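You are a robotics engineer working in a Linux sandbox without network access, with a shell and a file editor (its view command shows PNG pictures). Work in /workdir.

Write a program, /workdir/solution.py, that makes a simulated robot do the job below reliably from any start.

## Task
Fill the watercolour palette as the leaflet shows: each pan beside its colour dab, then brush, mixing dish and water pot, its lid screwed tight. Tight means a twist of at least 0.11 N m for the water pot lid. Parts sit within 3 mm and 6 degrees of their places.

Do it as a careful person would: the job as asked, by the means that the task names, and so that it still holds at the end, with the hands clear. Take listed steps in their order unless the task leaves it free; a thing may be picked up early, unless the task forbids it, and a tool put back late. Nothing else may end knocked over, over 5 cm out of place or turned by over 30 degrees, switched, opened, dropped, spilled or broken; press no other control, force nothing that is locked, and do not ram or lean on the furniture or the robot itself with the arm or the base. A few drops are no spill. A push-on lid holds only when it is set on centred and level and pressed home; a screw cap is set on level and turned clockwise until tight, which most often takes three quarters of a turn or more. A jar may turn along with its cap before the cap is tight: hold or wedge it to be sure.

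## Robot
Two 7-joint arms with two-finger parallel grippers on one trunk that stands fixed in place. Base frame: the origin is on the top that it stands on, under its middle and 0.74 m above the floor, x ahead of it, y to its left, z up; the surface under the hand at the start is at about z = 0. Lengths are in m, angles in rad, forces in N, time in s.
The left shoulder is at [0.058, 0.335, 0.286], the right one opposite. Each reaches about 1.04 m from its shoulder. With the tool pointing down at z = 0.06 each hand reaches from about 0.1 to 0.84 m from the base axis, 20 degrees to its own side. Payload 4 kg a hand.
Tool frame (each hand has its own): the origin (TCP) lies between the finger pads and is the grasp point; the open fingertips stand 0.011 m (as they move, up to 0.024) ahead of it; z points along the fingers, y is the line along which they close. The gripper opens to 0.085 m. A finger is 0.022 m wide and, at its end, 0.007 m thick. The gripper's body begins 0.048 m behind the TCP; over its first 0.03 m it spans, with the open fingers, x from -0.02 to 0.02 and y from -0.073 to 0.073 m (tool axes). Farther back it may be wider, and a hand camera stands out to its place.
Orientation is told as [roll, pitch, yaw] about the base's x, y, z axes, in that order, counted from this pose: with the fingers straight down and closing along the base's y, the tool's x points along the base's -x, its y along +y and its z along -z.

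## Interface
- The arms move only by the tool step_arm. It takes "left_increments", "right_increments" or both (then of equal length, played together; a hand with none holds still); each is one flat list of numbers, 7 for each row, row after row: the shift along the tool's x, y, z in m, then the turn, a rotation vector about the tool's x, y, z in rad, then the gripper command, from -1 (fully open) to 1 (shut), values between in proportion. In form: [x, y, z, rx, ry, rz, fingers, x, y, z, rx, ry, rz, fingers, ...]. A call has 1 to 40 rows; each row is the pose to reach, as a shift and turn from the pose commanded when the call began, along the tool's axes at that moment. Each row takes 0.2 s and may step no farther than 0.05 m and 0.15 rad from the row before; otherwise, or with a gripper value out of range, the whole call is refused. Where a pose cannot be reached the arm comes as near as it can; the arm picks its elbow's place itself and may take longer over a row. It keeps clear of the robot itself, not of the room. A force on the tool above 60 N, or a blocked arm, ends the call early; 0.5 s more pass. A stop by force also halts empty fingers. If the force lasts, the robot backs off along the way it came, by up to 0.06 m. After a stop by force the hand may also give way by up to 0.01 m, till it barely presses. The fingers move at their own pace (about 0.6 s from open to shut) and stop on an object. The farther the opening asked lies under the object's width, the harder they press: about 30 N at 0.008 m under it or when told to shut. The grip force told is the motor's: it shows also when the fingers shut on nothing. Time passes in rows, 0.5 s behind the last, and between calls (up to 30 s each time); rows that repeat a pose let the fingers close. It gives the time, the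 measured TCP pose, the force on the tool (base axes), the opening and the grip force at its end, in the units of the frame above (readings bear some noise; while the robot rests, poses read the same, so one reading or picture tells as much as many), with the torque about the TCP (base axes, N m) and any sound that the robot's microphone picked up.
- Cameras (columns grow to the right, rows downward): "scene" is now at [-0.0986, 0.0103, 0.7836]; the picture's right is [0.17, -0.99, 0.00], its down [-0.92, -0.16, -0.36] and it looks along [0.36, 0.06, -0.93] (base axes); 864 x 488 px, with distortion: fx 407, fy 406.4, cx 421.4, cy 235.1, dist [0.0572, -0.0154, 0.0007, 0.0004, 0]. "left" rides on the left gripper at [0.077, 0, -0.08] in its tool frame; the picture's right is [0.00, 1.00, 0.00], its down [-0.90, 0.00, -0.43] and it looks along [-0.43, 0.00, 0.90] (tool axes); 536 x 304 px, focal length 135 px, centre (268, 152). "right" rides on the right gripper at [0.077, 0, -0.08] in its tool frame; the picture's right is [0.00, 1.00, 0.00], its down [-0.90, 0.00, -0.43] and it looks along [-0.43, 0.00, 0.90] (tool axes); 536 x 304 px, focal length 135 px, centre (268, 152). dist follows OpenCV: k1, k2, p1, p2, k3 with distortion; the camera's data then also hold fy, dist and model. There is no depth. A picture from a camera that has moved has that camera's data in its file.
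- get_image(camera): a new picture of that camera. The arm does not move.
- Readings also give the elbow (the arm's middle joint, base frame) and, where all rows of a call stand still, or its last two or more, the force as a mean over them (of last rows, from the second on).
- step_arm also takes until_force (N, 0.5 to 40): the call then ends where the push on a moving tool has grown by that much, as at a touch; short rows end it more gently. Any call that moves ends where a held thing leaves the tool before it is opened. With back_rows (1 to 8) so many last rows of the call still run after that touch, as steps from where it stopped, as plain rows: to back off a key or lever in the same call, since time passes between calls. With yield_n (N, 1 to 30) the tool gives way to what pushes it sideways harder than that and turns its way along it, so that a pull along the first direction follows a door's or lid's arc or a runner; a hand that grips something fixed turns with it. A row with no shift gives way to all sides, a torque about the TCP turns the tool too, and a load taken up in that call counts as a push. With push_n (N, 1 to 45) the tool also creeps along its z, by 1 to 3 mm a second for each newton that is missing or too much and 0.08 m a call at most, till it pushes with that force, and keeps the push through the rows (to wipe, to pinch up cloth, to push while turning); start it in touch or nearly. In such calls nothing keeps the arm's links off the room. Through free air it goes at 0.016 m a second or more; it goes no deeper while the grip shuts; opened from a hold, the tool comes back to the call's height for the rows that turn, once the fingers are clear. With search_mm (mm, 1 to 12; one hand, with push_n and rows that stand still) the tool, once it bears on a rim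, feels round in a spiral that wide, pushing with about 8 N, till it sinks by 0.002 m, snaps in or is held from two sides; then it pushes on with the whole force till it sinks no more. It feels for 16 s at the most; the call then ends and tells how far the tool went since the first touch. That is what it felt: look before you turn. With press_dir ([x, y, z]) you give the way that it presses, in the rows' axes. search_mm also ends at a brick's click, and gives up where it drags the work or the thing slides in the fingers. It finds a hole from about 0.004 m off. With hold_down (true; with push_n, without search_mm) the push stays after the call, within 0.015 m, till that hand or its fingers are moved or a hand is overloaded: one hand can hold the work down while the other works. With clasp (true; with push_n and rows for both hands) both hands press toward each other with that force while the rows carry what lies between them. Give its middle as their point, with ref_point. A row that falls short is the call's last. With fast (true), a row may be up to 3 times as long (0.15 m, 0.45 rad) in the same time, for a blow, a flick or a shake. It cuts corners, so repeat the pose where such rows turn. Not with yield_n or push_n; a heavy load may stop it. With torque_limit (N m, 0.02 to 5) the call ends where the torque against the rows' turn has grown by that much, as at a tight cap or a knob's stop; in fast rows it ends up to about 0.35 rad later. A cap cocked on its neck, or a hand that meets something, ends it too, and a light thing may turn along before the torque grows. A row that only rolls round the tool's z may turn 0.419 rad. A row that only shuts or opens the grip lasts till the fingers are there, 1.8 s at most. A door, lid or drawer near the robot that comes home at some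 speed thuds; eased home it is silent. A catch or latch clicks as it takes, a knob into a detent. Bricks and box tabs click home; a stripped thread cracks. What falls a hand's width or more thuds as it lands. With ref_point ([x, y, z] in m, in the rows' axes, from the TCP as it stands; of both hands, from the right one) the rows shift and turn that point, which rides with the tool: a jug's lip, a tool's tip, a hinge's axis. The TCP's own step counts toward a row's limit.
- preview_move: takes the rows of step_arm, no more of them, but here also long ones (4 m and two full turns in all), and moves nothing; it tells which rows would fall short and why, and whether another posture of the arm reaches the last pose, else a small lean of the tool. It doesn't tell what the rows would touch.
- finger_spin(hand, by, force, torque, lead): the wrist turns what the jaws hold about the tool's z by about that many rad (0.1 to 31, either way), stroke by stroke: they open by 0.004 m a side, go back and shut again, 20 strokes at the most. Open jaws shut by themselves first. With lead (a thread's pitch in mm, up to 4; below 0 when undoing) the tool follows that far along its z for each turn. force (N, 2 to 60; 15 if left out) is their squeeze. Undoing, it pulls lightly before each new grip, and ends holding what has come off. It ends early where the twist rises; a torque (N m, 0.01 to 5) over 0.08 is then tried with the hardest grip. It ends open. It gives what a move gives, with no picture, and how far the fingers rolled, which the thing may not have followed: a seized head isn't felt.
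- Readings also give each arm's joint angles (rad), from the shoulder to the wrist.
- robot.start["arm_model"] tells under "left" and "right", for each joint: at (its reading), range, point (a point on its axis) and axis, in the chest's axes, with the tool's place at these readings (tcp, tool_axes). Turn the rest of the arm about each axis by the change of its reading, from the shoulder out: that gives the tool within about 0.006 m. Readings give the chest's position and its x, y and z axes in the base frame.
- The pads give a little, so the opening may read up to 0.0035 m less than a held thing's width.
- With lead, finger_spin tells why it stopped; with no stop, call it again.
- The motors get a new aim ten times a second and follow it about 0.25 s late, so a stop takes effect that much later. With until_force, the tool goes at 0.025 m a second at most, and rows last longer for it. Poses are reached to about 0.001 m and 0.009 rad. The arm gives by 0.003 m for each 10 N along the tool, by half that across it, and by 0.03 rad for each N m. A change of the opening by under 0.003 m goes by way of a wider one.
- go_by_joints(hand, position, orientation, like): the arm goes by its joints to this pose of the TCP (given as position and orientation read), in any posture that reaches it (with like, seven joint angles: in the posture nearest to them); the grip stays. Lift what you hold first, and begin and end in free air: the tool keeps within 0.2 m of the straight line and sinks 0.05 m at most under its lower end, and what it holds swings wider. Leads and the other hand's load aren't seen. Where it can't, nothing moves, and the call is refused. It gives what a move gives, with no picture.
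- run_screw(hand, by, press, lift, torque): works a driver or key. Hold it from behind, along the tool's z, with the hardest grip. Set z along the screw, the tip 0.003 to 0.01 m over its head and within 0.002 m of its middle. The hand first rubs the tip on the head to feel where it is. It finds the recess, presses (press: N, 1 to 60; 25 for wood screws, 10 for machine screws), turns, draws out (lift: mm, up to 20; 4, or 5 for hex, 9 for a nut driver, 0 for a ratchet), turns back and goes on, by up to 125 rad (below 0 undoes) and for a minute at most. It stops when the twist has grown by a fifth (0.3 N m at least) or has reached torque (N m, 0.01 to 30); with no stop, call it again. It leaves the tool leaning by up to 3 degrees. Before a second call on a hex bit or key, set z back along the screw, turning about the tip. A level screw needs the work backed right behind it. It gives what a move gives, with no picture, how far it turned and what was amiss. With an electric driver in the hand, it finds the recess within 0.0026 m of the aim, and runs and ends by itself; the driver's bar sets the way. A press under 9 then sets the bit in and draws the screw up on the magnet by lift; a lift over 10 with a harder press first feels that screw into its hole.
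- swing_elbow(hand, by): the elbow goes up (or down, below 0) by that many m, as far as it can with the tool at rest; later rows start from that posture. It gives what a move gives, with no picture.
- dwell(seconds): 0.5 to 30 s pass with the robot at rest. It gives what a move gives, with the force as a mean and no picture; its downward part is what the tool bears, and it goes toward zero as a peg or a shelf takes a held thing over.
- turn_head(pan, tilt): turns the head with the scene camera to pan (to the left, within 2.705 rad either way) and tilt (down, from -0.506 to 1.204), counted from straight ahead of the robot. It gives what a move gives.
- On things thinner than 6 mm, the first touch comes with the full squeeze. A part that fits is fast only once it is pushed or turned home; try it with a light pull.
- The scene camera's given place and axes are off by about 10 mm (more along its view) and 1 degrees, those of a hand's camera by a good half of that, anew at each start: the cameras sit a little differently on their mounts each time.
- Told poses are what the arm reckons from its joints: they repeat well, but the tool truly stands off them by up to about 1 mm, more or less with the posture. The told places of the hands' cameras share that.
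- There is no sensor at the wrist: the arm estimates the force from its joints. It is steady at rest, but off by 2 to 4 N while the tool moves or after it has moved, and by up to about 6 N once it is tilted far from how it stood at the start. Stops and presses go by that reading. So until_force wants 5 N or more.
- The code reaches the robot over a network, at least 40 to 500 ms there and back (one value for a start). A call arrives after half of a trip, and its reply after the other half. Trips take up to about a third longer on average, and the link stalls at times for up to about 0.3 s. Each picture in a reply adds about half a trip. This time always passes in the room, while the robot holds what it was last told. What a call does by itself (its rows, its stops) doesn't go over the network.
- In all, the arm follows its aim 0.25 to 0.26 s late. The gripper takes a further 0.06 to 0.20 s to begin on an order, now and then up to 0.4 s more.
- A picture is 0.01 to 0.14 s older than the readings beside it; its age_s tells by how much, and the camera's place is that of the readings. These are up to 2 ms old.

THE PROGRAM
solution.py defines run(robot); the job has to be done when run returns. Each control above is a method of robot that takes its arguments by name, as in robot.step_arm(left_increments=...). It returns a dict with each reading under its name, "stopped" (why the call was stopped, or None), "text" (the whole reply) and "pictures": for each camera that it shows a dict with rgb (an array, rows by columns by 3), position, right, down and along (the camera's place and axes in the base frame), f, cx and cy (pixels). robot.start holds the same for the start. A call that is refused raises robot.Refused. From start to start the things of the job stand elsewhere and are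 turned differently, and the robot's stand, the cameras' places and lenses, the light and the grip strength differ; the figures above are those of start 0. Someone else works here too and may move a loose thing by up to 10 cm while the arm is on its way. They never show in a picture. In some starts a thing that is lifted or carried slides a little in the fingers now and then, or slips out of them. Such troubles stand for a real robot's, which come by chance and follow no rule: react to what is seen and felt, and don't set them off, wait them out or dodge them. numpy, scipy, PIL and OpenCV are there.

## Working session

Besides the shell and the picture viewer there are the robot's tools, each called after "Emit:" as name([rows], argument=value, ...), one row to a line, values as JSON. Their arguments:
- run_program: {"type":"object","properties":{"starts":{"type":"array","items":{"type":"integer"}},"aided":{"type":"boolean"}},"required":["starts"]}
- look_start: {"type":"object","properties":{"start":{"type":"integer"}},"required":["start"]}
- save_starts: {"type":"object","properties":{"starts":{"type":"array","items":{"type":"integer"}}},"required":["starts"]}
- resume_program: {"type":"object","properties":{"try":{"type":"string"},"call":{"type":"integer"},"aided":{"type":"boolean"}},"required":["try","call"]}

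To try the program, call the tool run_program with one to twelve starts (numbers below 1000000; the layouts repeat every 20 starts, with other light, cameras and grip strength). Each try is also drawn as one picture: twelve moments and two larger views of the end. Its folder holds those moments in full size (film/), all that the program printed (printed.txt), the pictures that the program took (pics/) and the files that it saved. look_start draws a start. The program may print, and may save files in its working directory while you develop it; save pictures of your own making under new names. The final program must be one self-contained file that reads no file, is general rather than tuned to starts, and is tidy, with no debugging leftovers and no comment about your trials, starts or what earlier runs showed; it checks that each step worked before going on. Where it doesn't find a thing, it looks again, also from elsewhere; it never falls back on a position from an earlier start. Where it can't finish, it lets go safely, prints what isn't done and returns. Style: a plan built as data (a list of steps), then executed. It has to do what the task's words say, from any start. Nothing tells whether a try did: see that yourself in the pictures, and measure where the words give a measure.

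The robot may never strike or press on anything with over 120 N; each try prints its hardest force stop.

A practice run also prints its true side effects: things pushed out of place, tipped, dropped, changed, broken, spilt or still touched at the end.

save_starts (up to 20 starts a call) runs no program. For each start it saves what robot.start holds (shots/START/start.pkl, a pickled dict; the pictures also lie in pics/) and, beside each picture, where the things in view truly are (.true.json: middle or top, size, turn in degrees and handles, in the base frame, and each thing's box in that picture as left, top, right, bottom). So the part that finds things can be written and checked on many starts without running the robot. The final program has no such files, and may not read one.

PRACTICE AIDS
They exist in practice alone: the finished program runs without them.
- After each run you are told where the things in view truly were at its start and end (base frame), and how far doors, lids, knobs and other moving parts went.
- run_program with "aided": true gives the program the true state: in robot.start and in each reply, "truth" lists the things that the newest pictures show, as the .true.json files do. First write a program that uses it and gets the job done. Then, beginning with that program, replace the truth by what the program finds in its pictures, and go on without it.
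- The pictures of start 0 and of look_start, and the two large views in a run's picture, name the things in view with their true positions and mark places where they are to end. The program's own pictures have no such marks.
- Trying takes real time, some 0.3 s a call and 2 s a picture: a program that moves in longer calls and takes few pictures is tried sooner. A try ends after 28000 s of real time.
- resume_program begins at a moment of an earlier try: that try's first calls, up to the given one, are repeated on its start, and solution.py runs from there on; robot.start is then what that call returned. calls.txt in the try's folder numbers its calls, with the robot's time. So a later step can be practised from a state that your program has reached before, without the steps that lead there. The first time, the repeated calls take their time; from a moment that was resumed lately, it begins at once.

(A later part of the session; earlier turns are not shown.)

Emit:
run_program(starts=[2,3,4,5,11,14], aided=true)

```text
start 2: the program ran to its end; ended at 734 s after 362 calls; force stops 0; side effects: none; picture: runs/009_start2/film.png
truly, at the start (base frame, m): paint pan middle [0.425, 0.321, 0.012], turned -65.0 degrees; paint pan middle [0.197, 0.326, 0.006], turned 2.0 degrees; paint pan middle [0.271, -0.178, 0.012], turned -137.0 degrees; paint pan middle [0.346, 0.339, 0.012], turned 70.0 degrees; paint pan middle [0.28, 0.388, 0.012], turned 55.0 degrees; paint pan middle [0.13, -0.278, 0.006], turned -116.0 degrees; paint pan middle [0.381, 0.292, 0.012], turned 165.0 degrees; paint pan middle [0.457, 0.272, 0.011], turned 53.0 degrees; paint pan middle [0.253, 0.318, 0.012], turned -79.0 degrees; paint pan middle [0.136, -0.131,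 0.006], turned -118.0 degrees; paint pan middle [0.329, 0.393, 0.012], turned -94.0 degrees; paint pan middle [0.586, 0.396, 0.006], turned 13.0 degrees; pocket brush middle [0.42, -0.236, 0.018], turned -91.0 degrees; square water pot middle [0.379, -0.166, 0.024], turned 16.0 degrees; mixing dish middle [0.355, -0.32, 0.014], turned 25.0 degrees; water pot lid middle [0.292, -0.234, 0.012], turned 128.0 degrees
truly, at the end (base frame, m): paint pan middle [0.341, 0.145, 0.024], turned -90.0 degrees; paint pan middle [0.341, 0.122, 0.024], turned -91.0 degrees; paint pan middle [0.341, 0.098, 0.024], turned -89.0 degrees; paint pan middle [0.341, 0.075, 0.024], turned 90.0 degrees; paint pan middle [0.341, 0.052, 0.024], turned 90.0 degrees; paint pan middle [0.341, 0.028, 0.024], turned 90.0 degrees; paint pan middle [0.279, 0.144, 0.024], turned 90.0 degrees; paint pan middle [0.279, 0.121, 0.024], turned 90.0 degrees; paint pan middle [0.279, 0.098, 0.024], turned -90.0 degrees; paint pan middle [0.136, -0.131, 0.006], turned -118.0 degrees; paint pan middle [0.329, 0.393, 0.012], turned -94.0 degrees; paint pan middle [0.586, 0.396, 0.006], turned 13.0 degrees; pocket brush middle [0.42, -0.236, 0.018], turned -91.0 degrees; square water pot middle [0.379, -0.166, 0.024], turned 16.0 degrees; mixing dish middle [0.355, -0.32, 0.014], turned 25.0 degrees; water pot lid middle [0.292, -0.234, 0.012], turned 128.0 degrees
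27 645s] stock 5.5 pot(380,-166)2.1 dish(354,-319)2.3 lid(292,-234)2.4 brush(425,-238)3.1 brown(133,-128)3.1 grey(216,194)2.2 MISSING []
put grey: it is not where it was thought to be
  [328 647s] plan grey right w19 lean0/0 play14 c0.6/1.4  0.1s
  [335 665s] measure grey NONE at [215.8 194.4  23.8] y106 t0.5| err [-63.2  50.4  -0.2] y16 true t0
  [335 665s] stock 5.5 pot(380,-166)2.1 dish(354,-319)2.3 lid(292,-234)2.4 brush(425,-238)3.1 brown(133,-128)3.1 MISSING ['grey']
  [335 665s] stock 5.5 pot(380,-166)2.1 dish(354,-319)2.3 lid(292,-234)2.4 brush(425,-238)3.1 brown(133,-128)3.1 grey(273,46)5.3 MISSING []
put grey: it is not where it was thought to be
  [335 665s] plan grey right w19 lean1/0 play14 c0.6/0.9  0.1s
  [339 674s] measure grey [273.4  49.8  30.1] y1 t7.4 c0.47  | err [ -5.6 -48.2   6.1] y1 true t0
  [339 674s] plan grey right w19 lean7/0 play14 c0.6/0.7  0.1s
put grey: the fingers did not close on it
  [344 684s] plan grey right w19 lean11/15 play14 c1.3/1.5  0.3s
  [348 690s] measure grey [267.6  50.   40.8] y-81 t35.2 c0.49  | err [-11.4 -48.   16.8] y9 true t0
  [352 697s] measure grey [277.5  70.6  23.1] y-2 t14.0 c0.46  | err [ -1.5 -27.4  -0.9] y-2 true t0
  [352 697s] plan grey right w30 lean14/0 play14 c1.3/2.1 STAGE 3.2s
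  [352 697s] plan grey right w30 lean14/0 play14 c1.3/2.1 STAGE 2.9s
  [356 711s] measure grey NONE at [277.5  70.6  23.1] y-2 t14.0| err [ -1.5 -27.4  -0.9] y-2 true t0
  [356 711s] stock 5.5 pot(380,-166)2.1 dish(354,-319)2.3 lid(292,-234)2.4 brush(425,-238)3.1 brown(133,-128)3.1 grey(147,-114)4.3 MISSING []
  [356 711s] stock 5.5 pot(380,-166)2.1 dish(354,-319)2.3 lid(292,-234)2.4 brush(425,-238)3.1 brown(133,-128)3.1 grey(147,-114)4.3 MISSING []
put grey: it is not where it was thought to be
  [360 723s] measure grey NONE at [ 147.3 -114.3   11.5] y-31 t41.0| err [11.3 16.7  5.5] y-3 true t0
  [360 723s] stock 5.5 pot(380,-166)2.1 dish(354,-319)2.3 lid(292,-234)2.4 brush(425,-238)3.1 brown(133,-128)3.1 grey(557,356)5.0 MISSING []
  [360 723s] stock 5.5 pot(380,-166)2.1 dish(354,-319)2.3 lid(292,-234)2.4 brush(425,-238)3.1 brown(133,-128)3.1 grey(557,356)5.0 MISSING []
put grey: it is not where it was thought to be
Not done: put grey; put brown; put black; inspect yellow orange red pink purple blue teal green ochre brown grey black; put brush; put dish; put pot; put lid; inspect yellow orange red pink purple blue teal green ochre brown grey black brush dish pot lid; withdraw
calls 362 sim 733.7 real 933 cpu 91

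start 3: the program ran to its end; ended at 417 s after 171 calls; force stops 0; side effects: none; picture: runs/009_start3/film.png
truly, at the start (base frame, m): paint pan middle [0.532, 0.283, 0.006], turned 27.0 degrees; paint pan middle [0.286, 0.196, 0.012], turned -38.0 degrees; paint pan middle [0.142, -0.155, 0.006], turned 80.0 degrees; paint pan middle [0.331, 0.297, 0.012], turned -179.0 degrees; paint pan middle [0.229, 0.319, 0.012], turned 161.0 degrees; paint pan middle [0.26, -0.356, 0.012], turned 32.0 degrees; paint pan middle [0.371, 0.239, 0.012], turned 2.0 degrees; paint pan middle [0.449, 0.184, 0.012], turned 58.0 degrees; paint pan middle [0.28, 0.252, 0.012], turned -18.0 degrees; paint pan middle [0.256, -0.281, 0.012], turned -118.0 degrees; paint pan middle [0.367, 0.382, 0.012], turned -136.0 degrees; paint pan middle [0.605, 0.286, 0.006], turned 138.0 degrees; pocket brush middle [0.418, -0.287, 0.018], turned -95.0 degrees; square water pot middle [0.345, -0.196, 0.024], turned -95.0 degrees; mixing dish middle [0.312, -0.337, 0.014], turned 175.0 degrees; water pot lid middle [0.357, -0.253, 0.012], turned 177.0 degrees
truly, at the end (base frame, m): paint pan middle [0.532, 0.283, 0.006], turned 27.0 degrees; paint pan middle [0.341, 0.072, 0.024], turned -90.0 degrees; paint pan middle [0.142, -0.155, 0.006], turned 80.0 degrees; paint pan middle [0.331, 0.297, 0.012], turned -179.0 degrees; paint pan middle [0.229, 0.319, 0.012], turned 161.0 degrees; paint pan middle [0.26, -0.356, 0.012], turned 32.0 degrees; paint pan middle [0.371, 0.239, 0.012], turned 2.0 degrees; paint pan middle [0.449, 0.184, 0.012], turned 58.0 degrees; paint pan middle [0.28, 0.252, 0.012], turned -18.0 degrees; paint pan middle [0.256, -0.281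, 0.012], turned -118.0 degrees; paint pan middle [0.367, 0.382, 0.012], turned -136.0 degrees; paint pan middle [0.605, 0.286, 0.006], turned 138.0 degrees; pocket brush middle [0.418, -0.287, 0.018], turned -95.0 degrees; square water pot middle [0.345, -0.196, 0.024], turned -95.0 degrees; mixing dish middle [0.312, -0.337, 0.014], turned 175.0 degrees; water pot lid middle [0.357, -0.253, 0.012], turned 177.0 degrees
2,-289)4.0 MISSING ['yellow']
  [151 363s] stock 5.5 purple(229,319)1.5 lid(356,-252)1.7 dish(312,-336)1.8 green(449,184)1.9 blue(260,-355)1.9 teal(367,238)2.1 pink(330,295)2.4 brown(256,-280)2.5 red(142,-154)2.5 pot(345,-196)3.0 black(604,286)3.1 ochre(276,249)3.2 brush(422,-289)4.0 MISSING ['yellow']
  [153 367s] stock 5.5 purple(229,319)1.5 lid(356,-252)1.7 dish(312,-336)1.8 green(449,184)1.9 blue(260,-355)1.9 teal(367,238)2.1 pink(330,295)2.4 brown(256,-280)2.5 red(142,-154)2.5 pot(345,-196)3.0 black(604,286)3.1 ochre(276,249)3.2 brush(422,-289)4.0 MISSING ['yellow']
  [156 373s] stock 5.5 purple(229,319)1.5 lid(356,-252)1.7 dish(312,-336)1.8 green(449,184)1.9 blue(260,-355)1.9 teal(367,238)2.1 pink(330,295)2.4 brown(256,-280)2.5 red(142,-154)2.5 pot(345,-196)3.0 black(604,286)3.1 ochre(276,249)3.2 brush(422,-289)4.0 MISSING ['yellow']
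  [161 388s] stock 5.5 purple(229,319)1.5 lid(356,-252)1.7 dish(312,-336)1.8 green(449,184)1.9 blue(260,-355)1.9 teal(367,238)2.1 pink(330,295)2.4 brown(256,-280)2.5 red(142,-154)2.5 pot(345,-196)3.0 black(604,286)3.1 ochre(276,249)3.2 brush(422,-289)4.0 MISSING ['yellow']
  [161 388s] stock 7 purple(229,319)1.5 lid(356,-252)1.7 dish(312,-336)1.8 green(449,184)1.9 blue(260,-355)1.9 teal(367,238)2.1 pink(330,295)2.4 brown(256,-280)2.5 red(142,-154)2.5 pot(345,-196)3.0 black(604,286)3.1 ochre(276,249)3.2 brush(422,-289)4.0 yellow(541,-83)5.5 MISSING []
  [168 407s] measure yellow NONE at [541.4 -83.3  15.1] y167 t89.8| err [ 200.4 -155.3   -8.9] y-13 true t0
  [168 407s] stock 5.5 purple(229,319)1.5 lid(356,-252)1.7 dish(312,-336)1.8 green(449,184)1.9 blue(260,-355)1.9 teal(367,238)2.1 pink(330,295)2.4 brown(256,-280)2.5 red(142,-154)2.5 pot(345,-196)3.0 black(604,286)3.1 ochre(276,249)3.2 brush(422,-289)4.0 MISSING ['yellow']
  [168 407s] stock 5.5 purple(229,319)1.5 lid(356,-252)1.7 dish(312,-336)1.8 green(449,184)1.9 blue(260,-355)1.9 teal(367,238)2.1 pink(330,295)2.4 brown(256,-280)2.5 red(142,-154)2.5 pot(345,-196)3.0 black(604,286)3.1 ochre(276,249)3.2 brush(422,-289)4.0 MISSING ['yellow']
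put yellow: it is not where it was thought to be
Not done: put yellow; put red; put purple; put pink; put blue; put green; put teal; put ochre; put grey; put brown; put black; inspect yellow orange red pink purple blue teal green ochre brown grey black; put brush; put dish; put pot; put lid; inspect yellow orange red pink purple blue teal green ochre brown grey black brush dish pot lid; withdraw
calls 171 sim 416.8 real 509 cpu 45

start 4: the program ran to its end; ended at 122 s after 48 calls; force stops 0; side effects: none; picture: runs/009_start4/film.png
truly, at the start (base frame, m): paint pan middle [0.426, 0.277, 0.006], turned 114.0 degrees; paint pan middle [0.099, 0.22, 0.006], turned -2.0 degrees; paint pan middle [0.216, -0.205, 0.012], turned 24.0 degrees; paint pan middle [0.339, 0.325, 0.012], turned -35.0 degrees; paint pan middle [0.173, 0.421, 0.012], turned -63.0 degrees; paint pan middle [0.15, -0.286, 0.01], turned 140.0 degrees; paint pan middle [0.303, 0.231, 0.012], turned -164.0 degrees; paint pan middle [0.358, 0.253, 0.012], turned -99.0 degrees; paint pan middle [0.228, 0.346, 0.012], turned 134.0 degrees; paint pan middle [0.078, -0.163, 0.006], turned -123.0 degrees; paint pan middle [0.282, 0.376, 0.012], turned -96.0 degrees; paint pan middle [0.416, 0.366, 0.009], turned 65.0 degrees; pocket brush middle [0.365, -0.247, 0.018], turned -88.0 degrees; square water pot middle [0.312, -0.141, 0.024], turned 171.0 degrees; mixing dish middle [0.304, -0.311, 0.014], turned -4.0 degrees; water pot lid middle [0.285, -0.237, 0.012], turned -88.0 degrees
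truly, at the end (base frame, m): paint pan middle [0.426, 0.277, 0.006], turned 114.0 degrees; paint pan middle [0.099, 0.22, 0.006], turned -2.0 degrees; paint pan middle [0.216, -0.205, 0.012], turned 24.0 degrees; paint pan middle [0.339, 0.325, 0.012], turned -35.0 degrees; paint pan middle [0.173, 0.421, 0.012], turned -63.0 degrees; paint pan middle [0.15, -0.286, 0.01], turned 140.0 degrees; paint pan middle [0.303, 0.231, 0.012], turned -164.0 degrees; paint pan middle [0.358, 0.253, 0.012], turned -99.0 degrees; paint pan middle [0.228, 0.346, 0.012], turned 134.0 degrees; paint pan middle [0.078, -0.163, 0.006], turned -123.0 degrees; pocket brush middle [0.365, -0.247, 0.018], turned -88.0 degrees; square water pot middle [0.312, -0.141, 0.024], turned 171.0 degrees; mixing dish middle [0.304, -0.311, 0.014], turned -4.0 degrees; water pot lid middle [0.285, -0.237, 0.012], turned -88.0 degrees; paint parts board middle [0.28, 0.325, 0.005], turned -90.0 degrees; watercolour palette middle [0.26, 0.05, 0.016], turned -90.0 degrees
  [6 15s] camera [-0.4 -6.6 17. ] [-6.4 -1.6 -2.3] [244.9 248.4 246.1] palette [274.  92.   0.] y-0 t0.0 [12] misfit 0.07
  [17 41s] camera [-4.7 -1.6 -4.9] [ 3.7 -2.7  7.4] [242.5 245.7 249.5] palette [259.4  86.1   0. ] y0 t0.0 [8, 11, 10, 12, 11] misfit 0.11
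  [30 68s] camera [ 3.8 -4.7  2.1] [ 7.5  4.2 -2.2] [219.7 216.3 204.1] palette [260.2  86.3   0. ] y-0 t0.0 [10, 12, 10, 12, 11] misfit 0.09
  [34 76s] camera [ 2.3 -0.3  9.4] [-13.8   2.1  -3.3] [245.2 249.4 245.8] palette [260.2  86.3   0. ] y-0 t0.0 [12] misfit 0.05
  [34 76s] stock 5.5 grey(281,374)1.3 teal(303,231)1.3 green(359,253)1.5 dish(302,-308)1.8 blue(150,-286)2.0 lid(285,-236)2.3 pink(339,325)2.4 pot(313,-141)2.5 brown(79,-162)2.8 black(522,263)2.9 ochre(228,342)3.0 yellow(426,274)3.5 brush(369,-249)3.5 orange(100,219)3.9 red(215,-204)5.3 MISSING ['purple']
  [34 76s] plan orange right w30 lean15/15 play14 c0.9/2.6 STAGE 1.9s
  [41 103s] measure orange [ 98.7 219.    5.5] y88 t3.2 c0.07  | err [-0.3 -1.  -0.5] y-0 true t0
  [41 103s] plan orange right w30 lean15/15 play14 c1.0/1.9 STAGE 2.1s
put orange: the hand fell short
  [42 108s] plan orange right w30 lean15/15 play14 c1.0/2.0 STAGE 2.1s
put orange: the hand fell short
  [43 111s] plan orange right w30 lean15/15 play14 c1.0/2.0 STAGE 1.9s
put orange: the hand fell short
  [44 114s] plan orange right w30 lean15/15 play14 c1.0/2.0 STAGE 1.2s
put orange: the hand fell short
  [45 116s] plan orange right w30 lean15/15 play14 c1.0/2.0 STAGE 1.1s
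put orange: the hand fell short
  [46 118s] plan orange right w30 lean15/15 play14 c1.0/2.0 STAGE 1.8s
put orange: the hand fell short
Not done: put orange; put yellow; put red; put purple; put pink; put blue; put green; put teal; put ochre; put grey; put brown; put black; inspect yellow orange red pink purple blue teal green ochre brown grey black; put brush; put dish; put pot; put lid; inspect yellow orange red pink purple blue teal green ochre brown grey black brush dish pot lid; withdraw
calls 48 sim 122.3 real 187 cpu 31

start 5: the program ran to its end; ended at 544 s after 253 calls; force stops 0; side effects: none; picture: runs/009_start5/film.png
truly, at the start (base frame, m): paint pan middle [0.388, 0.433, 0.012], turned 46.0 degrees; paint pan middle [0.21, 0.25, 0.006], turned -168.0 degrees; paint pan middle [0.141, -0.081, 0.006], turned 134.0 degrees; paint pan middle [0.305, 0.399, 0.012], turned -59.0 degrees; paint pan middle [0.079, -0.108, 0.006], turned 159.0 degrees; paint pan middle [0.274, 0.324, 0.012], turned 78.0 degrees; paint pan middle [0.444, 0.361, 0.012], turned -134.0 degrees; paint pan middle [0.254, 0.377, 0.012], turned -134.0 degrees; paint pan middle [0.193, -0.123, 0.009], turned 139.0 degrees; paint pan middle [0.323, 0.518, 0.012], turned -60.0 degrees; paint pan middle [0.433, 0.476, 0.012], turned -73.0 degrees; pocket brush middle [0.413, -0.135, 0.018], turned -90.0 degrees; square water pot middle [0.282, -0.059, 0.024], turned 33.0 degrees; mixing dish middle [0.29, -0.293, 0.008], turned -113.0 degrees; water pot lid middle [0.301, -0.147, 0.012], turned -46.0 degrees; paint parts board middle [0.33, -0.125, 0.01], turned -90.0 degrees
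truly, at the end (base frame, m): paint pan middle [0.341, 0.245, 0.024], turned -90.0 degrees; paint pan middle [0.341, 0.222, 0.024], turned 90.0 degrees; paint pan middle [0.341, 0.199, 0.024], turned 90.0 degrees; paint pan middle [0.305, 0.399, 0.012], turned -59.0 degrees; paint pan middle [0.1, 0.43, 0.006], turned 20.0 degrees; paint pan middle [0.079, -0.108, 0.006], turned 159.0 degrees; paint pan middle [0.274, 0.324, 0.012], turned 78.0 degrees; paint pan middle [0.444, 0.361, 0.012], turned -134.0 degrees; paint pan middle [0.254, 0.377, 0.012], turned -134.0 degrees; paint pan middle [0.193, -0.123, 0.009], turned 139.0 degrees; paint pan middle [0.323, 0.518, 0.012], turned -60.0 degrees; paint pan middle [0.433, 0.476, 0.012], turned -73.0 degrees; pocket brush middle [0.413, -0.135, 0.018], turned -90.0 degrees; square water pot middle [0.282, -0.059, 0.024], turned 33.0 degrees; mixing dish middle [0.29, -0.293, 0.008], turned -113.0 degrees; water pot lid middle [0.301, -0.147, 0.012], turned -46.0 degrees
146)2.0 ochre(254,376)2.3 pot(282,-58)2.8 black(434,476)2.9 blue(79,-107)2.9 brush(417,-136)4.7 purple(100,429)2.1 MISSING ['red']
put red: it is not where it was thought to be
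  [203 433s] stock 5.5 green(445,361)1.4 dish(290,-292)1.5 pink(304,398)1.5 grey(322,516)1.6 teal(274,324)1.8 lid(300,-146)2.0 ochre(254,376)2.3 pot(282,-58)2.8 black(434,476)2.9 blue(79,-107)2.9 brush(417,-136)4.7 purple(100,429)2.1 MISSING ['red']
  [205 437s] stock 5.5 green(445,361)1.4 dish(290,-292)1.5 pink(304,398)1.5 grey(322,516)1.6 teal(274,324)1.8 lid(300,-146)2.0 ochre(254,376)2.3 pot(282,-58)2.8 black(434,476)2.9 blue(79,-107)2.9 brush(417,-136)4.7 purple(100,429)2.1 MISSING ['red']
  [209 448s] stock 5.5 green(445,361)1.4 dish(290,-292)1.5 pink(304,398)1.5 grey(322,516)1.6 teal(274,324)1.8 lid(300,-146)2.0 ochre(254,376)2.3 pot(282,-58)2.8 black(434,476)2.9 blue(79,-107)2.9 brush(417,-136)4.7 purple(100,429)2.1 MISSING ['red']
  [214 463s] stock 5.5 green(445,361)1.4 dish(290,-292)1.5 pink(304,398)1.5 grey(322,516)1.6 teal(274,324)1.8 lid(300,-146)2.0 ochre(254,376)2.3 pot(282,-58)2.8 black(434,476)2.9 blue(79,-107)2.9 brush(417,-136)4.7 purple(100,429)2.1 red(331,27)5.2 MISSING []
  [219 472s] measure red [341.   63.4  26.2] y-180 t100.6 c0.43 white | err [   0.  -135.6    2.2] y0 true t0
put red: there is no room to grip it
  [223 480s] measure red [349.4  73.   33. ] y-2 t97.1 c0.37 white | err [   8.4 -126.     9. ] y-2 true t0
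  [223 480s] plan red left w30 lean30/60 play14 c3.0/5.1 STAGE 0.8s
put red: the fingers did not close on it
  [232 496s] measure red [356.6  31.7  27.9] y0 t85.0 c0.29 white | err [  15.6 -167.3    3.9] y0 true t0
  [232 496s] plan red left w30 lean45/45 play14 c2.1/3.5 STAGE 1.2s
put red: the fingers did not close on it
  [241 515s] measure red [351.7  74.9  36.7] y87 t86.7 c0.43 white | err [  10.7 -124.1   12.7] y-3 true t0
  [241 515s] plan red left w19 lean60/30 play14 c2.2/3.8 STAGE 0.9s
put red: the fingers did not close on it
  [251 534s] measure red [342.3 106.6  37.4] y-88 t113.5 c0.35 white | err [  1.3 -92.4  13.4] y2 true t0
put red: there is no room to grip it
Not done: put red; put purple; put pink; put blue; put green; put teal; put ochre; put grey; put brown; put black; inspect yellow orange red pink purple blue teal green ochre brown grey black; put brush; put dish; put pot; put lid; inspect yellow orange red pink purple blue teal green ochre brown grey black brush dish pot lid; withdraw
calls 253 sim 544.2 real 691 cpu 75

start 11: the program ran to its end; ended at 1235 s after 601 calls; force stops 0; side effects: none; picture: runs/009_start11/film.png
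truly, at the start (base frame, m): paint pan middle [0.337, 0.386, 0.012], turned 51.0 degrees; paint pan middle [0.156, 0.255, 0.011], turned 38.0 degrees; paint pan middle [0.164, -0.109, 0.012], turned -75.0 degrees; paint pan middle [0.278, 0.362, 0.012], turned -78.0 degrees; paint pan middle [0.039, 0.45, 0.006], turned -119.0 degrees; paint pan middle [0.054, -0.21, 0.006], turned -130.0 degrees; paint pan middle [0.255, 0.285, 0.012], turned 13.0 degrees; paint pan middle [0.329, 0.276, 0.012], turned -47.0 degrees; paint pan middle [0.147, 0.301, 0.01], turned 76.0 degrees; paint pan middle [0.228, -0.208, 0.012], turned 160.0 degrees; paint pan middle [0.227, 0.415, 0.012], turned 74.0 degrees; paint pan middle [0.353, 0.438, 0.012], turned -90.0 degrees; pocket brush middle [0.363, -0.185, 0.018], turned -90.0 degrees; square water pot middle [0.278, -0.084, 0.024], turned 48.0 degrees; mixing dish middle [0.429, -0.386, 0.008], turned 34.0 degrees; water pot lid middle [0.291, -0.153, 0.012], turned 155.0 degrees
truly, at the end (base frame, m): paint pan middle [0.291, 0.194, 0.024], turned -90.0 degrees; paint pan middle [0.291, 0.171, 0.024], turned 90.0 degrees; paint pan middle [0.291, 0.148, 0.024], turned -90.0 degrees; paint pan middle [0.291, 0.125, 0.024], turned 90.0 degrees; paint pan middle [0.291, 0.101, 0.024], turned 90.0 degrees; paint pan middle [0.291, 0.079, 0.024], turned 90.0 degrees; paint pan middle [0.229, 0.195, 0.024], turned -90.0 degrees; paint pan middle [0.229, 0.172, 0.024], turned -90.0 degrees; paint pan middle [0.229, 0.148, 0.024], turned 90.0 degrees; paint pan middle [0.228, 0.125, 0.024], turned 90.0 degrees; paint pan middle [0.228, 0.102, 0.024], turned 90.0 degrees; paint pan middle [0.229, 0.079, 0.024], turned 90.0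 degrees; pocket brush middle [0.26, 0.127, 0.03], turned -90.0 degrees; square water pot middle [0.293, 0.025, 0.042], turned -138.0 degrees; mixing dish middle [0.228, 0.023, 0.026], turned 105.0 degrees; water pot lid middle [0.287, 0.019, 0.056], turned -145.0 degrees
  48.2  30.4] y-27 t19.6| err [  3.6  29.2 -25.6] y28 true t30
  [487 916s] stock 5.5  MISSING ['lid']
  [487 916s] stock 5.5  MISSING ['lid']
put lid: it is not where it was thought to be
  [491 926s] stock 5.5  MISSING ['lid']
  [493 930s] stock 5.5  MISSING ['lid']
  [497 940s] stock 5.5  MISSING ['lid']
  [502 956s] stock 5.5  MISSING ['lid']
  [506 967s] stock 5.5  MISSING ['lid']
  [509 973s] stock 5.5  MISSING ['lid']
  [512 980s] stock 5.5  MISSING ['lid']
  [516 990s] stock 5.5  MISSING ['lid']
  [519 997s] stock 5.5  MISSING ['lid']
  [522 1005s] stock 5.5  MISSING ['lid']
  [524 1008s] stock 5.5  MISSING ['lid']
  [527 1014s] stock 5.5  MISSING ['lid']
  [532 1027s] stock 5.5  MISSING ['lid']
  [532 1027s] stock 7 lid(469,229)6.5 MISSING []
  [536 1064s] measure lid [455.1 206.9  22.4] y-79 t84.5 c0.43  | err [168.1 187.9 -33.6] y-24 true t30
  [542 1073s] measure lid NONE at [455.2 206.8  24.2] y-80 t90.0| err [168.2 187.8 -31.8] y-25 true t30
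  [542 1073s] stock 5.5  MISSING ['lid']
  [542 1073s] stock 5.5  MISSING ['lid']
put lid: it is not where it was thought to be
  [545 1079s] stock 5.5  MISSING ['lid']
  [547 1082s] stock 5.5  MISSING ['lid']
  [551 1093s] stock 5.5  MISSING ['lid']
  [556 1108s] stock 5.5  MISSING ['lid']
  [560 1118s] stock 5.5  MISSING ['lid']
  [563 1124s] stock 5.5  MISSING ['lid']
  [566 1130s] stock 5.5  MISSING ['lid']
  [570 1140s] stock 5.5  MISSING ['lid']
  [573 1146s] stock 5.5  MISSING ['lid']
  [576 1154s] stock 5.5  MISSING ['lid']
  [578 1157s] stock 5.5  MISSING ['lid']
  [581 1162s] stock 5.5  MISSING ['lid']
  [586 1175s] stock 5.5  MISSING ['lid']
  [586 1175s] stock 7 lid(469,229)6.5 MISSING []
  [590 1212s] measure lid [455.  204.5  22.7] y96 t94.2 c0.42  | err [168.  185.5 -33.3] y-29 true t30
  [595 1219s] measure lid NONE at [455.  204.5  22.7] y96 t94.2| err [168.  185.5 -33.3] y-29 true t30
  [595 1219s] stock 5.5 lid(192,-110)4.9 MISSING []
  [595 1219s] stock 5.5 lid(192,-110)4.9 MISSING []
put lid: it is not where it was thought to be
  [595 1219s] plan lid left w34 lean22/0 play14 c0.0/1.1  0.1s
  [599 1226s] measure lid NONE at [ 191.7 -109.9   18.3] y-56 t21.6| err [ -95.3 -128.9  -37.7] y-1 true t30
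  [599 1226s] stock 5.5  MISSING ['lid']
  [599 1226s] stock 5.5  MISSING ['lid']
put lid: it is not where it was thought to be
Not done: put lid; inspect yellow orange red pink purple blue teal green ochre brown grey black brush dish pot lid; withdraw
calls 601 sim 1234.5 real 1762 cpu 203

start 14: the program ran to its end; ended at 375 s after 150 calls; force stops 0; side effects: none; picture: runs/009_start14/film.png
truly, at the start (base frame, m): paint pan middle [0.507, 0.322, 0.006], turned -105.0 degrees; paint pan middle [0.245, 0.238, 0.012], turned -167.0 degrees; paint pan middle [0.196, -0.123, 0.006], turned -3.0 degrees; paint pan middle [0.356, 0.328, 0.012], turned -167.0 degrees; paint pan middle [0.268, 0.43, 0.012], turned 108.0 degrees; paint pan middle [0.349, -0.406, 0.006], turned 156.0 degrees; paint pan middle [0.356, 0.255, 0.012], turned 64.0 degrees; paint pan middle [0.433, 0.222, 0.012], turned -119.0 degrees; paint pan middle [0.195, 0.287, 0.01], turned 170.0 degrees; paint pan middle [0.17, -0.281, 0.006], turned -68.0 degrees; paint pan middle [0.345, 0.383, 0.012], turned -1.0 degrees; paint pan middle [0.385, 0.386, 0.012], turned -68.0 degrees; pocket brush middle [0.462, -0.219, 0.018], turned -86.0 degrees; square water pot middle [0.41, -0.118, 0.024], turned -52.0 degrees; mixing dish middle [0.387, -0.287, 0.014], turned -86.0 degrees; water pot lid middle [0.409, -0.198, 0.012], turned -114.0 degrees
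truly, at the end (base frame, m): paint pan middle [0.507, 0.322, 0.006], turned -105.0 degrees; paint pan middle [0.245, 0.238, 0.012], turned -167.0 degrees; paint pan middle [0.196, -0.123, 0.006], turned -3.0 degrees; paint pan middle [0.356, 0.328, 0.012], turned -167.0 degrees; paint pan middle [0.268, 0.43, 0.012], turned 108.0 degrees; paint pan middle [0.349, -0.406, 0.006], turned 156.0 degrees; paint pan middle [0.356, 0.255, 0.012], turned 64.0 degrees; paint pan middle [0.433, 0.222, 0.012], turned -119.0 degrees; paint pan middle [0.195, 0.287, 0.01], turned 170.0 degrees; paint pan middle [0.17, -0.281, 0.006], turned -68.0 degrees; paint pan middle [0.345, 0.383, 0.012], turned -1.0 degrees; paint pan middle [0.385, 0.386, 0.012], turned -68.0 degrees; pocket brush middle [0.462, -0.219, 0.018], turned -86.0 degrees; square water pot middle [0.41, -0.118, 0.024], turned -52.0 degrees; mixing dish middle [0.387, -0.287, 0.014], turned -86.0 degrees; water pot lid middle [0.409, -0.198, 0.012], turned -114.0 degrees
 left [2.777, -0.726, 1.785, 2.246, 0.916, 0.962, 0.885]
  [21 58s] POSTURE left [3.002, -0.829, 1.883, 2.126, 0.993, 0.993, 0.93]
  [23 62s] POSTURE left [2.916, -0.698, 2.103, 2.089, 0.831, 0.845, 0.253]
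survey : the hand fell short
  [29 73s] camera [-0.9  2.6 -3.3] [ 0.7 -0.7 17.9] [204.2 193.2 173. ] palette [298.  74.   0.] y-2 t0.0 [11] misfit 0.04
  [40 100s] camera [-5.5 -2.  -6.6] [ 1.8 -0.6  2.9] [204.9 188.1 163.6] palette [311.3  86.3   0. ] y0 t0.0 [9, 11, 10, 12, 12] misfit 0.10
  [46 120s] POSTURE left [2.801, -1.011, 1.702, 2.087, 1.115, 1.206, -0.051]
  [48 124s] POSTURE left [2.616, -0.962, 1.765, 2.262, 0.925, 0.773, -0.894]
survey : the hand fell short
  [54 135s] camera [-1.3  3.7 -2.7] [ 1.9 -0.4 18.7] [204.4 193.6 172.9] palette [298.  74.   0.] y-2 t0.0 [12] misfit 0.03
  [65 164s] camera [-5.6 -1.9 -6.6] [2.3 0.  0.2] [193.6 177.5 153.3] palette [311.1  86.5   0. ] y0 t0.0 [9, 11, 10, 12, 12] misfit 0.11
survey : the hand fell short
  [77 194s] camera [-1.   2.7 -3.3] [ 0.8 -0.7 18. ] [203.6 193.4 172.6] palette [298.  74.   0.] y-2 t0.0 [11] misfit 0.04
  [88 222s] camera [-5.5 -2.1 -6.6] [ 1.6 -0.4  0.9] [198.4 183.4 158.9] palette [311.2  86.5   0. ] y0 t0.0 [9, 11, 10, 12, 12] misfit 0.09
  [96 245s] POSTURE left [2.613, -0.956, 1.768, 2.264, 0.918, 0.764, -0.885]
survey : the hand fell short
  [102 256s] camera [-0.9  2.7 -3.3] [ 0.8 -0.7 18.1] [204.6 192.1 173. ] palette [298.  74.   0.] y-2 t0.0 [11] misfit 0.04
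  [113 283s] camera [-5.2 -2.  -6.6] [ 2.1 -2.7  4.1] [196.8 180.8 157.8] palette [311.2  86.4   0. ] y-0 t0.0 [9, 11, 10, 12, 12] misfit 0.16
  [121 305s] POSTURE left [2.609, -0.998, 1.726, 2.264, 0.965, 0.812, -0.942]
survey : the hand fell short
  [127 316s] camera [-1.3  3.6 -2.7] [ 1.7 -0.5 18.8] [205.9 194.7 173.8] palette [298.  74.   0.] y-2 t0.0 [12] misfit 0.04
  [138 343s] camera [-5.2 -2.1 -6.6] [ 1.9 -2.   3.1] [197.5 182.  157.4] palette [311.3  86.5   0. ] y-0 t0.0 [9, 11, 10, 12, 12] misfit 0.13
  [146 366s] POSTURE left [2.608, -0.997, 1.726, 2.265, 0.963, 0.808, -0.941]
survey : the hand fell short
Not done: survey; put orange; put yellow; put red; put purple; put pink; put blue; put green; put teal; put ochre; put grey; put brown; put black; inspect yellow orange red pink purple blue teal green ochre brown grey black; put brush; put dish; put pot; put lid; inspect yellow orange red pink purple blue teal green ochre brown grey black brush dish pot lid; withdraw
calls 150 sim 375.0 real 454 cpu 31
```

```bash
cd /workdir; ls runs runs/009_start2
```

```text
runs:
002_start1
003_start0
004_start0
005_start0
006_start0
007_start0
008_start0
008_start1
009_start11
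009_start14
009_start2
009_start3
009_start4
009_start5

runs/009_start2:
calls.txt
film
film.png
pics
printed.txt
solution.py
```

```bash
cd /workdir && wc -l dev/*.py && cat dev/build.sh && cat dev/p1*.py dev/p2*.py
```

```text
    35 dev/ba0.py
    43 dev/ba1.py
    37 dev/ba2.py
    26 dev/base.py
    61 dev/dbg.py
     9 dev/ed.py
    35 dev/geo.py
    19 dev/geo2.py
    15 dev/lg.py
    10 dev/mont.py
    91 dev/p1_geometry.py
   110 dev/p2_things.py
   200 dev/p3_vision.py
   274 dev/p4_parts.py
   179 dev/p5_room.py
   163 dev/p6_arm.py
   126 dev/p7_plan.py
   267 dev/p8_bench.py
   293 dev/p9_job.py
     8 dev/pc.py
  1703 dev/sol.py
    11 dev/t_board.py
    32 dev/t_col.py
    13 dev/t_det.py
    19 dev/t_fit.py
    14 dev/t_hand.py
    14 dev/t_pal.py
    32 dev/t_plan.py
     9 dev/t_room.py
    12 dev/t_v.py
    11 dev/t_x.py
    10 dev/viz.py
  3881 total
#!/bin/sh
cd /workdir/dev; cat p[0-9]*.py > sol.py; cp sol.py ../solution.py
[ "$1" = dbg ] && cat dbg.py >> ../solution.py
python3 -m py_compile ../solution.py; wc -l ../solution.py
"""Fill the watercolour palette: twelve pans, brush, mixing dish, water pot and its lid.

The colour dabs on the palette calibrate the cameras and give the reference colours.
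Every part is measured from close by, gripped, measured again in the fingers, set down
by touch and checked in its place.  Poses are 4 x 4 matrices in the base frame.
"""
import contextlib
import functools
import itertools
from dataclasses import dataclass, field

import cv2
import numpy as np
from scipy.optimize import least_squares
from scipy.spatial.transform import Rotation


# ---------------------------------------------------------------- geometry

UP = np.array([0.0, 0.0, 1.0])


def frame(position=(0, 0, 0), turn=(0, 0, 0)):
    """Pose from a position and a rotation vector or matrix."""
    pose = np.eye(4)
    turn = np.asarray(turn, float)
    pose[:3, :3] = turn if turn.ndim == 2 else cv2.Rodrigues(turn)[0]
    pose[:3, 3] = position
    return pose


def flat(x, y, z, yaw=0.0):
    return frame((x, y, z), (0, 0, yaw))


def inverse(pose):
    return frame(-pose[:3, :3].T @ pose[:3, 3], pose[:3, :3].T)


def apply(pose, points):
    return np.asarray(points, float) @ pose[:3, :3].T + pose[:3, 3]


def raised(pose, by):
    return frame(UP * by) @ pose


def turn_of(pose):
    return Rotation.from_matrix(pose[:3, :3]).as_rotvec()


def yaw_of(pose):
    return np.arctan2(pose[1, 0] - pose[0, 1], pose[0, 0] + pose[1, 1])


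def tilt_of(pose):
    return np.arccos(np.clip(pose[2, 2], -1, 1))


def apart(a, b):
    """Level distance between two poses."""
    return np.linalg.norm(a[:2, 3] - b[:2, 3])


def blend(a, b, share):
    step = inverse(a) @ b
    return a @ frame(step[:3, 3] * share, turn_of(step) * share)


def wrap(angle):
    return (angle + np.pi) % (2 * np.pi) - np.pi


def unit(vectors):
    return vectors / np.maximum(np.linalg.norm(vectors, axis=-1, keepdims=True), 1e-12)


def lattice(xs, ys, zs):
    return np.stack(np.meshgrid(xs, ys, zs, indexing="ij"), -1).reshape(-1, 3).astype(float)


def oblong(half_x, half_y, z):
    return np.array([(half_x, half_y, z), (-half_x, half_y, z),
                     (-half_x, -half_y, z), (half_x, -half_y, z)])


def ring(radius, z, count=24):
    angles = np.arange(count) * 2 * np.pi / count
    return np.c_[radius * np.cos(angles), radius * np.sin(angles), np.full(count, z)]


# ---------------------------------------------------------------- the things

# Rough colours, as shares of the palette's white, in the order of the dabs.
PAINTS = {
    "yellow": (0.95, 0.78, 0.12), "orange": (0.92, 0.40, 0.11), "red": (0.76, 0.14, 0.13),
    "pink": (0.93, 0.40, 0.66), "purple": (0.32, 0.17, 0.58), "blue": (0.16, 0.26, 0.72),
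    "teal": (0.11, 0.58, 0.59), "green": (0.20, 0.53, 0.15), "ochre": (0.88, 0.73, 0.38),
    "brown": (0.38, 0.20, 0.15), "grey": (0.48, 0.51, 0.56), "black": (0.11, 0.11, 0.12),
}
COLOURS = {**PAINTS, "brush": (0.36, 0.10, 0.11), "dish": (0.88, 0.81, 0.63),
           "pot": (0.22, 0.42, 0.52), "lid": (0.15, 0.15, 0.17), "white": (0.9, 0.9, 0.9)}

# The palette's frame lies on the table under the middle of the dabs.
FLOOR = 0.018
DABS = lattice([0.0573, -0.0573], 0.058 - 0.0232 * np.arange(6), [FLOOR + 0.0006])
TRAY = oblong(0.069, 0.114, FLOOR) - (0, 0.037, 0)
ROW = 0.0313
SEATS_Y = -0.114

QUARTER = np.pi / 2
UPRIGHT, ON_SIDE, ON_END, OVER = (0, 0, 0), (QUARTER, 0, 0), (0, QUARTER, 0), (np.pi, 0, 0)
LEANING = ((0.35, 0, 0), (0, 0.35, 0), (0.7, 0, 0))


@dataclass(eq=False)
class Face:
    """How a part shows when it lies in certain ways: convex outlines of one colour.

    normal: the way that a flat face looks; None for the outline of a whole body.
    """
    outlines: list
    rests: tuple
    tolerance: float
    normal: tuple = None
    colour: str = None

    def __post_init__(self):
        self.turns = np.array([(flat(0, 0, 0, yaw) @ frame(turn=rest))[:3, :3]
                               for rest in self.rests for yaw in np.radians(np.arange(0, 360, 6))])


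@dataclass(eq=False)
class Kind:
    """A kind of part, in its own frame, which has the palette's axes once it is in place.

    patch: half the length and height of what the fingers can bear on, round grip_at.
    """
    half: np.ndarray
    symmetry: int
    faces: list
    patch: tuple
    grip_at: tuple = (0, 0, 0)

    def __post_init__(self):
        self.half = np.array(self.half)
        x, y, z = self.half
        self.round = self.symmetry > 4
        self.corners = np.concatenate([ring(x, h) if self.round else oblong(x, y, h) for h in (-z, z)])

    def face(self, pose):
        """The face that shows from above."""
        return max(self.faces, key=lambda face: pose[2, :3] @ (face.normal or UP))

    def bottom(self, pose):
        return apply(pose, self.corners)[:, 2].min()

    def equals(self, pose):
        """The poses that look the same as this one."""
        return [pose @ flat(0, 0, 0, 2 * np.pi * k / self.symmetry) for k in range(self.symmetry)]


def handle_ring(radius, y):
    return ring(radius, y, 12)[:, [0, 2, 1]]


PAN = Kind((0.015, 0.0095, 0.006), 2, [
    Face([np.r_[oblong(0.014, 0.0085, 0.0059), oblong(0.014, 0.0085, 0.0064)]],
         (UPRIGHT, *LEANING), tolerance=0.12, normal=(0, 0, 1)),
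    Face([lattice([-0.015, 0.015], [0.0095], [-0.006, 0.006])], (ON_SIDE,), 0.16, (0, 1, 0), "white"),
    Face([lattice([-0.015], [-0.0095, 0.0095], [-0.006, 0.006])], (ON_END,), 0.16, (-1, 0, 0), "white"),
    Face([oblong(0.015, 0.0095, -0.006)], (OVER,), 0.16, (0, 0, -1), "white")], patch=(0.0095, 0.006))
BRUSH = Kind((0.0045, 0.067, 0.0045), 1, [
    Face([np.r_[handle_ring(0.0023, 0.067), handle_ring(0.0041, 0.035), handle_ring(0.0044, -0.0293)]],
         (UPRIGHT,), tolerance=0.18)], patch=(0.009, 0.002), grip_at=(0, 0.007, -0.002))
DISH = Kind((0.022, 0.022, 0.0075), 24, [
    Face([ring(0.022, 0.0068), ring(0.019, 0.0068)],
         (UPRIGHT, LEANING[0]), tolerance=0.25, normal=(0, 0, 1))], patch=(0.004, 0.007))
POT = Kind((0.018, 0.018, 0.018), 4, [
    Face([np.r_[oblong(0.018, 0.018, -0.018), oblong(0.018, 0.018, 0.010), ring(0.014, 0.018)]],
         (UPRIGHT, ON_SIDE, OVER), tolerance=0.22)], patch=(0.011, 0.009), grip_at=(0, 0, -0.002))
LID = Kind((0.017, 0.017, 0.0062), 24, [
    Face([np.r_[ring(0.017, -0.0062), ring(0.017, 0.0062)]],
         (UPRIGHT, LEANING[0], ON_SIDE), tolerance=0.15)], patch=(0.004, 0.003))
KINDS = {**dict.fromkeys(PAINTS, PAN), "brush": BRUSH, "dish": DISH, "pot": POT, "lid": LID}

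PLACES = {
    **{name: flat(np.sign(dab[0]) * ROW, dab[1], FLOOR + 0.006) for name, dab in zip(PAINTS, DABS)},
    "brush": flat(0, -0.009, FLOOR + 0.0115),
    "dish": flat(-ROW, SEATS_Y, FLOOR + 0.0075),
    "pot": flat(ROW, SEATS_Y, FLOOR + 0.018),
    "lid": flat(ROW, SEATS_Y, FLOOR + 0.035),
}

# The leaflet's frame lies at the middle of its foot, with z up along its leaning face.
LEAFLET_LEAN = frame(turn=(0, 0.47, 0))
LEAFLET = np.array([(0, -0.21, 0.297), (0, -0.21, 0.002), (0, 0.21, 0.002), (0, 0.21, 0.297)])
BOARD_TOP = 0.006
BOARD = oblong(0.12, 0.125, BOARD_TOP)
```

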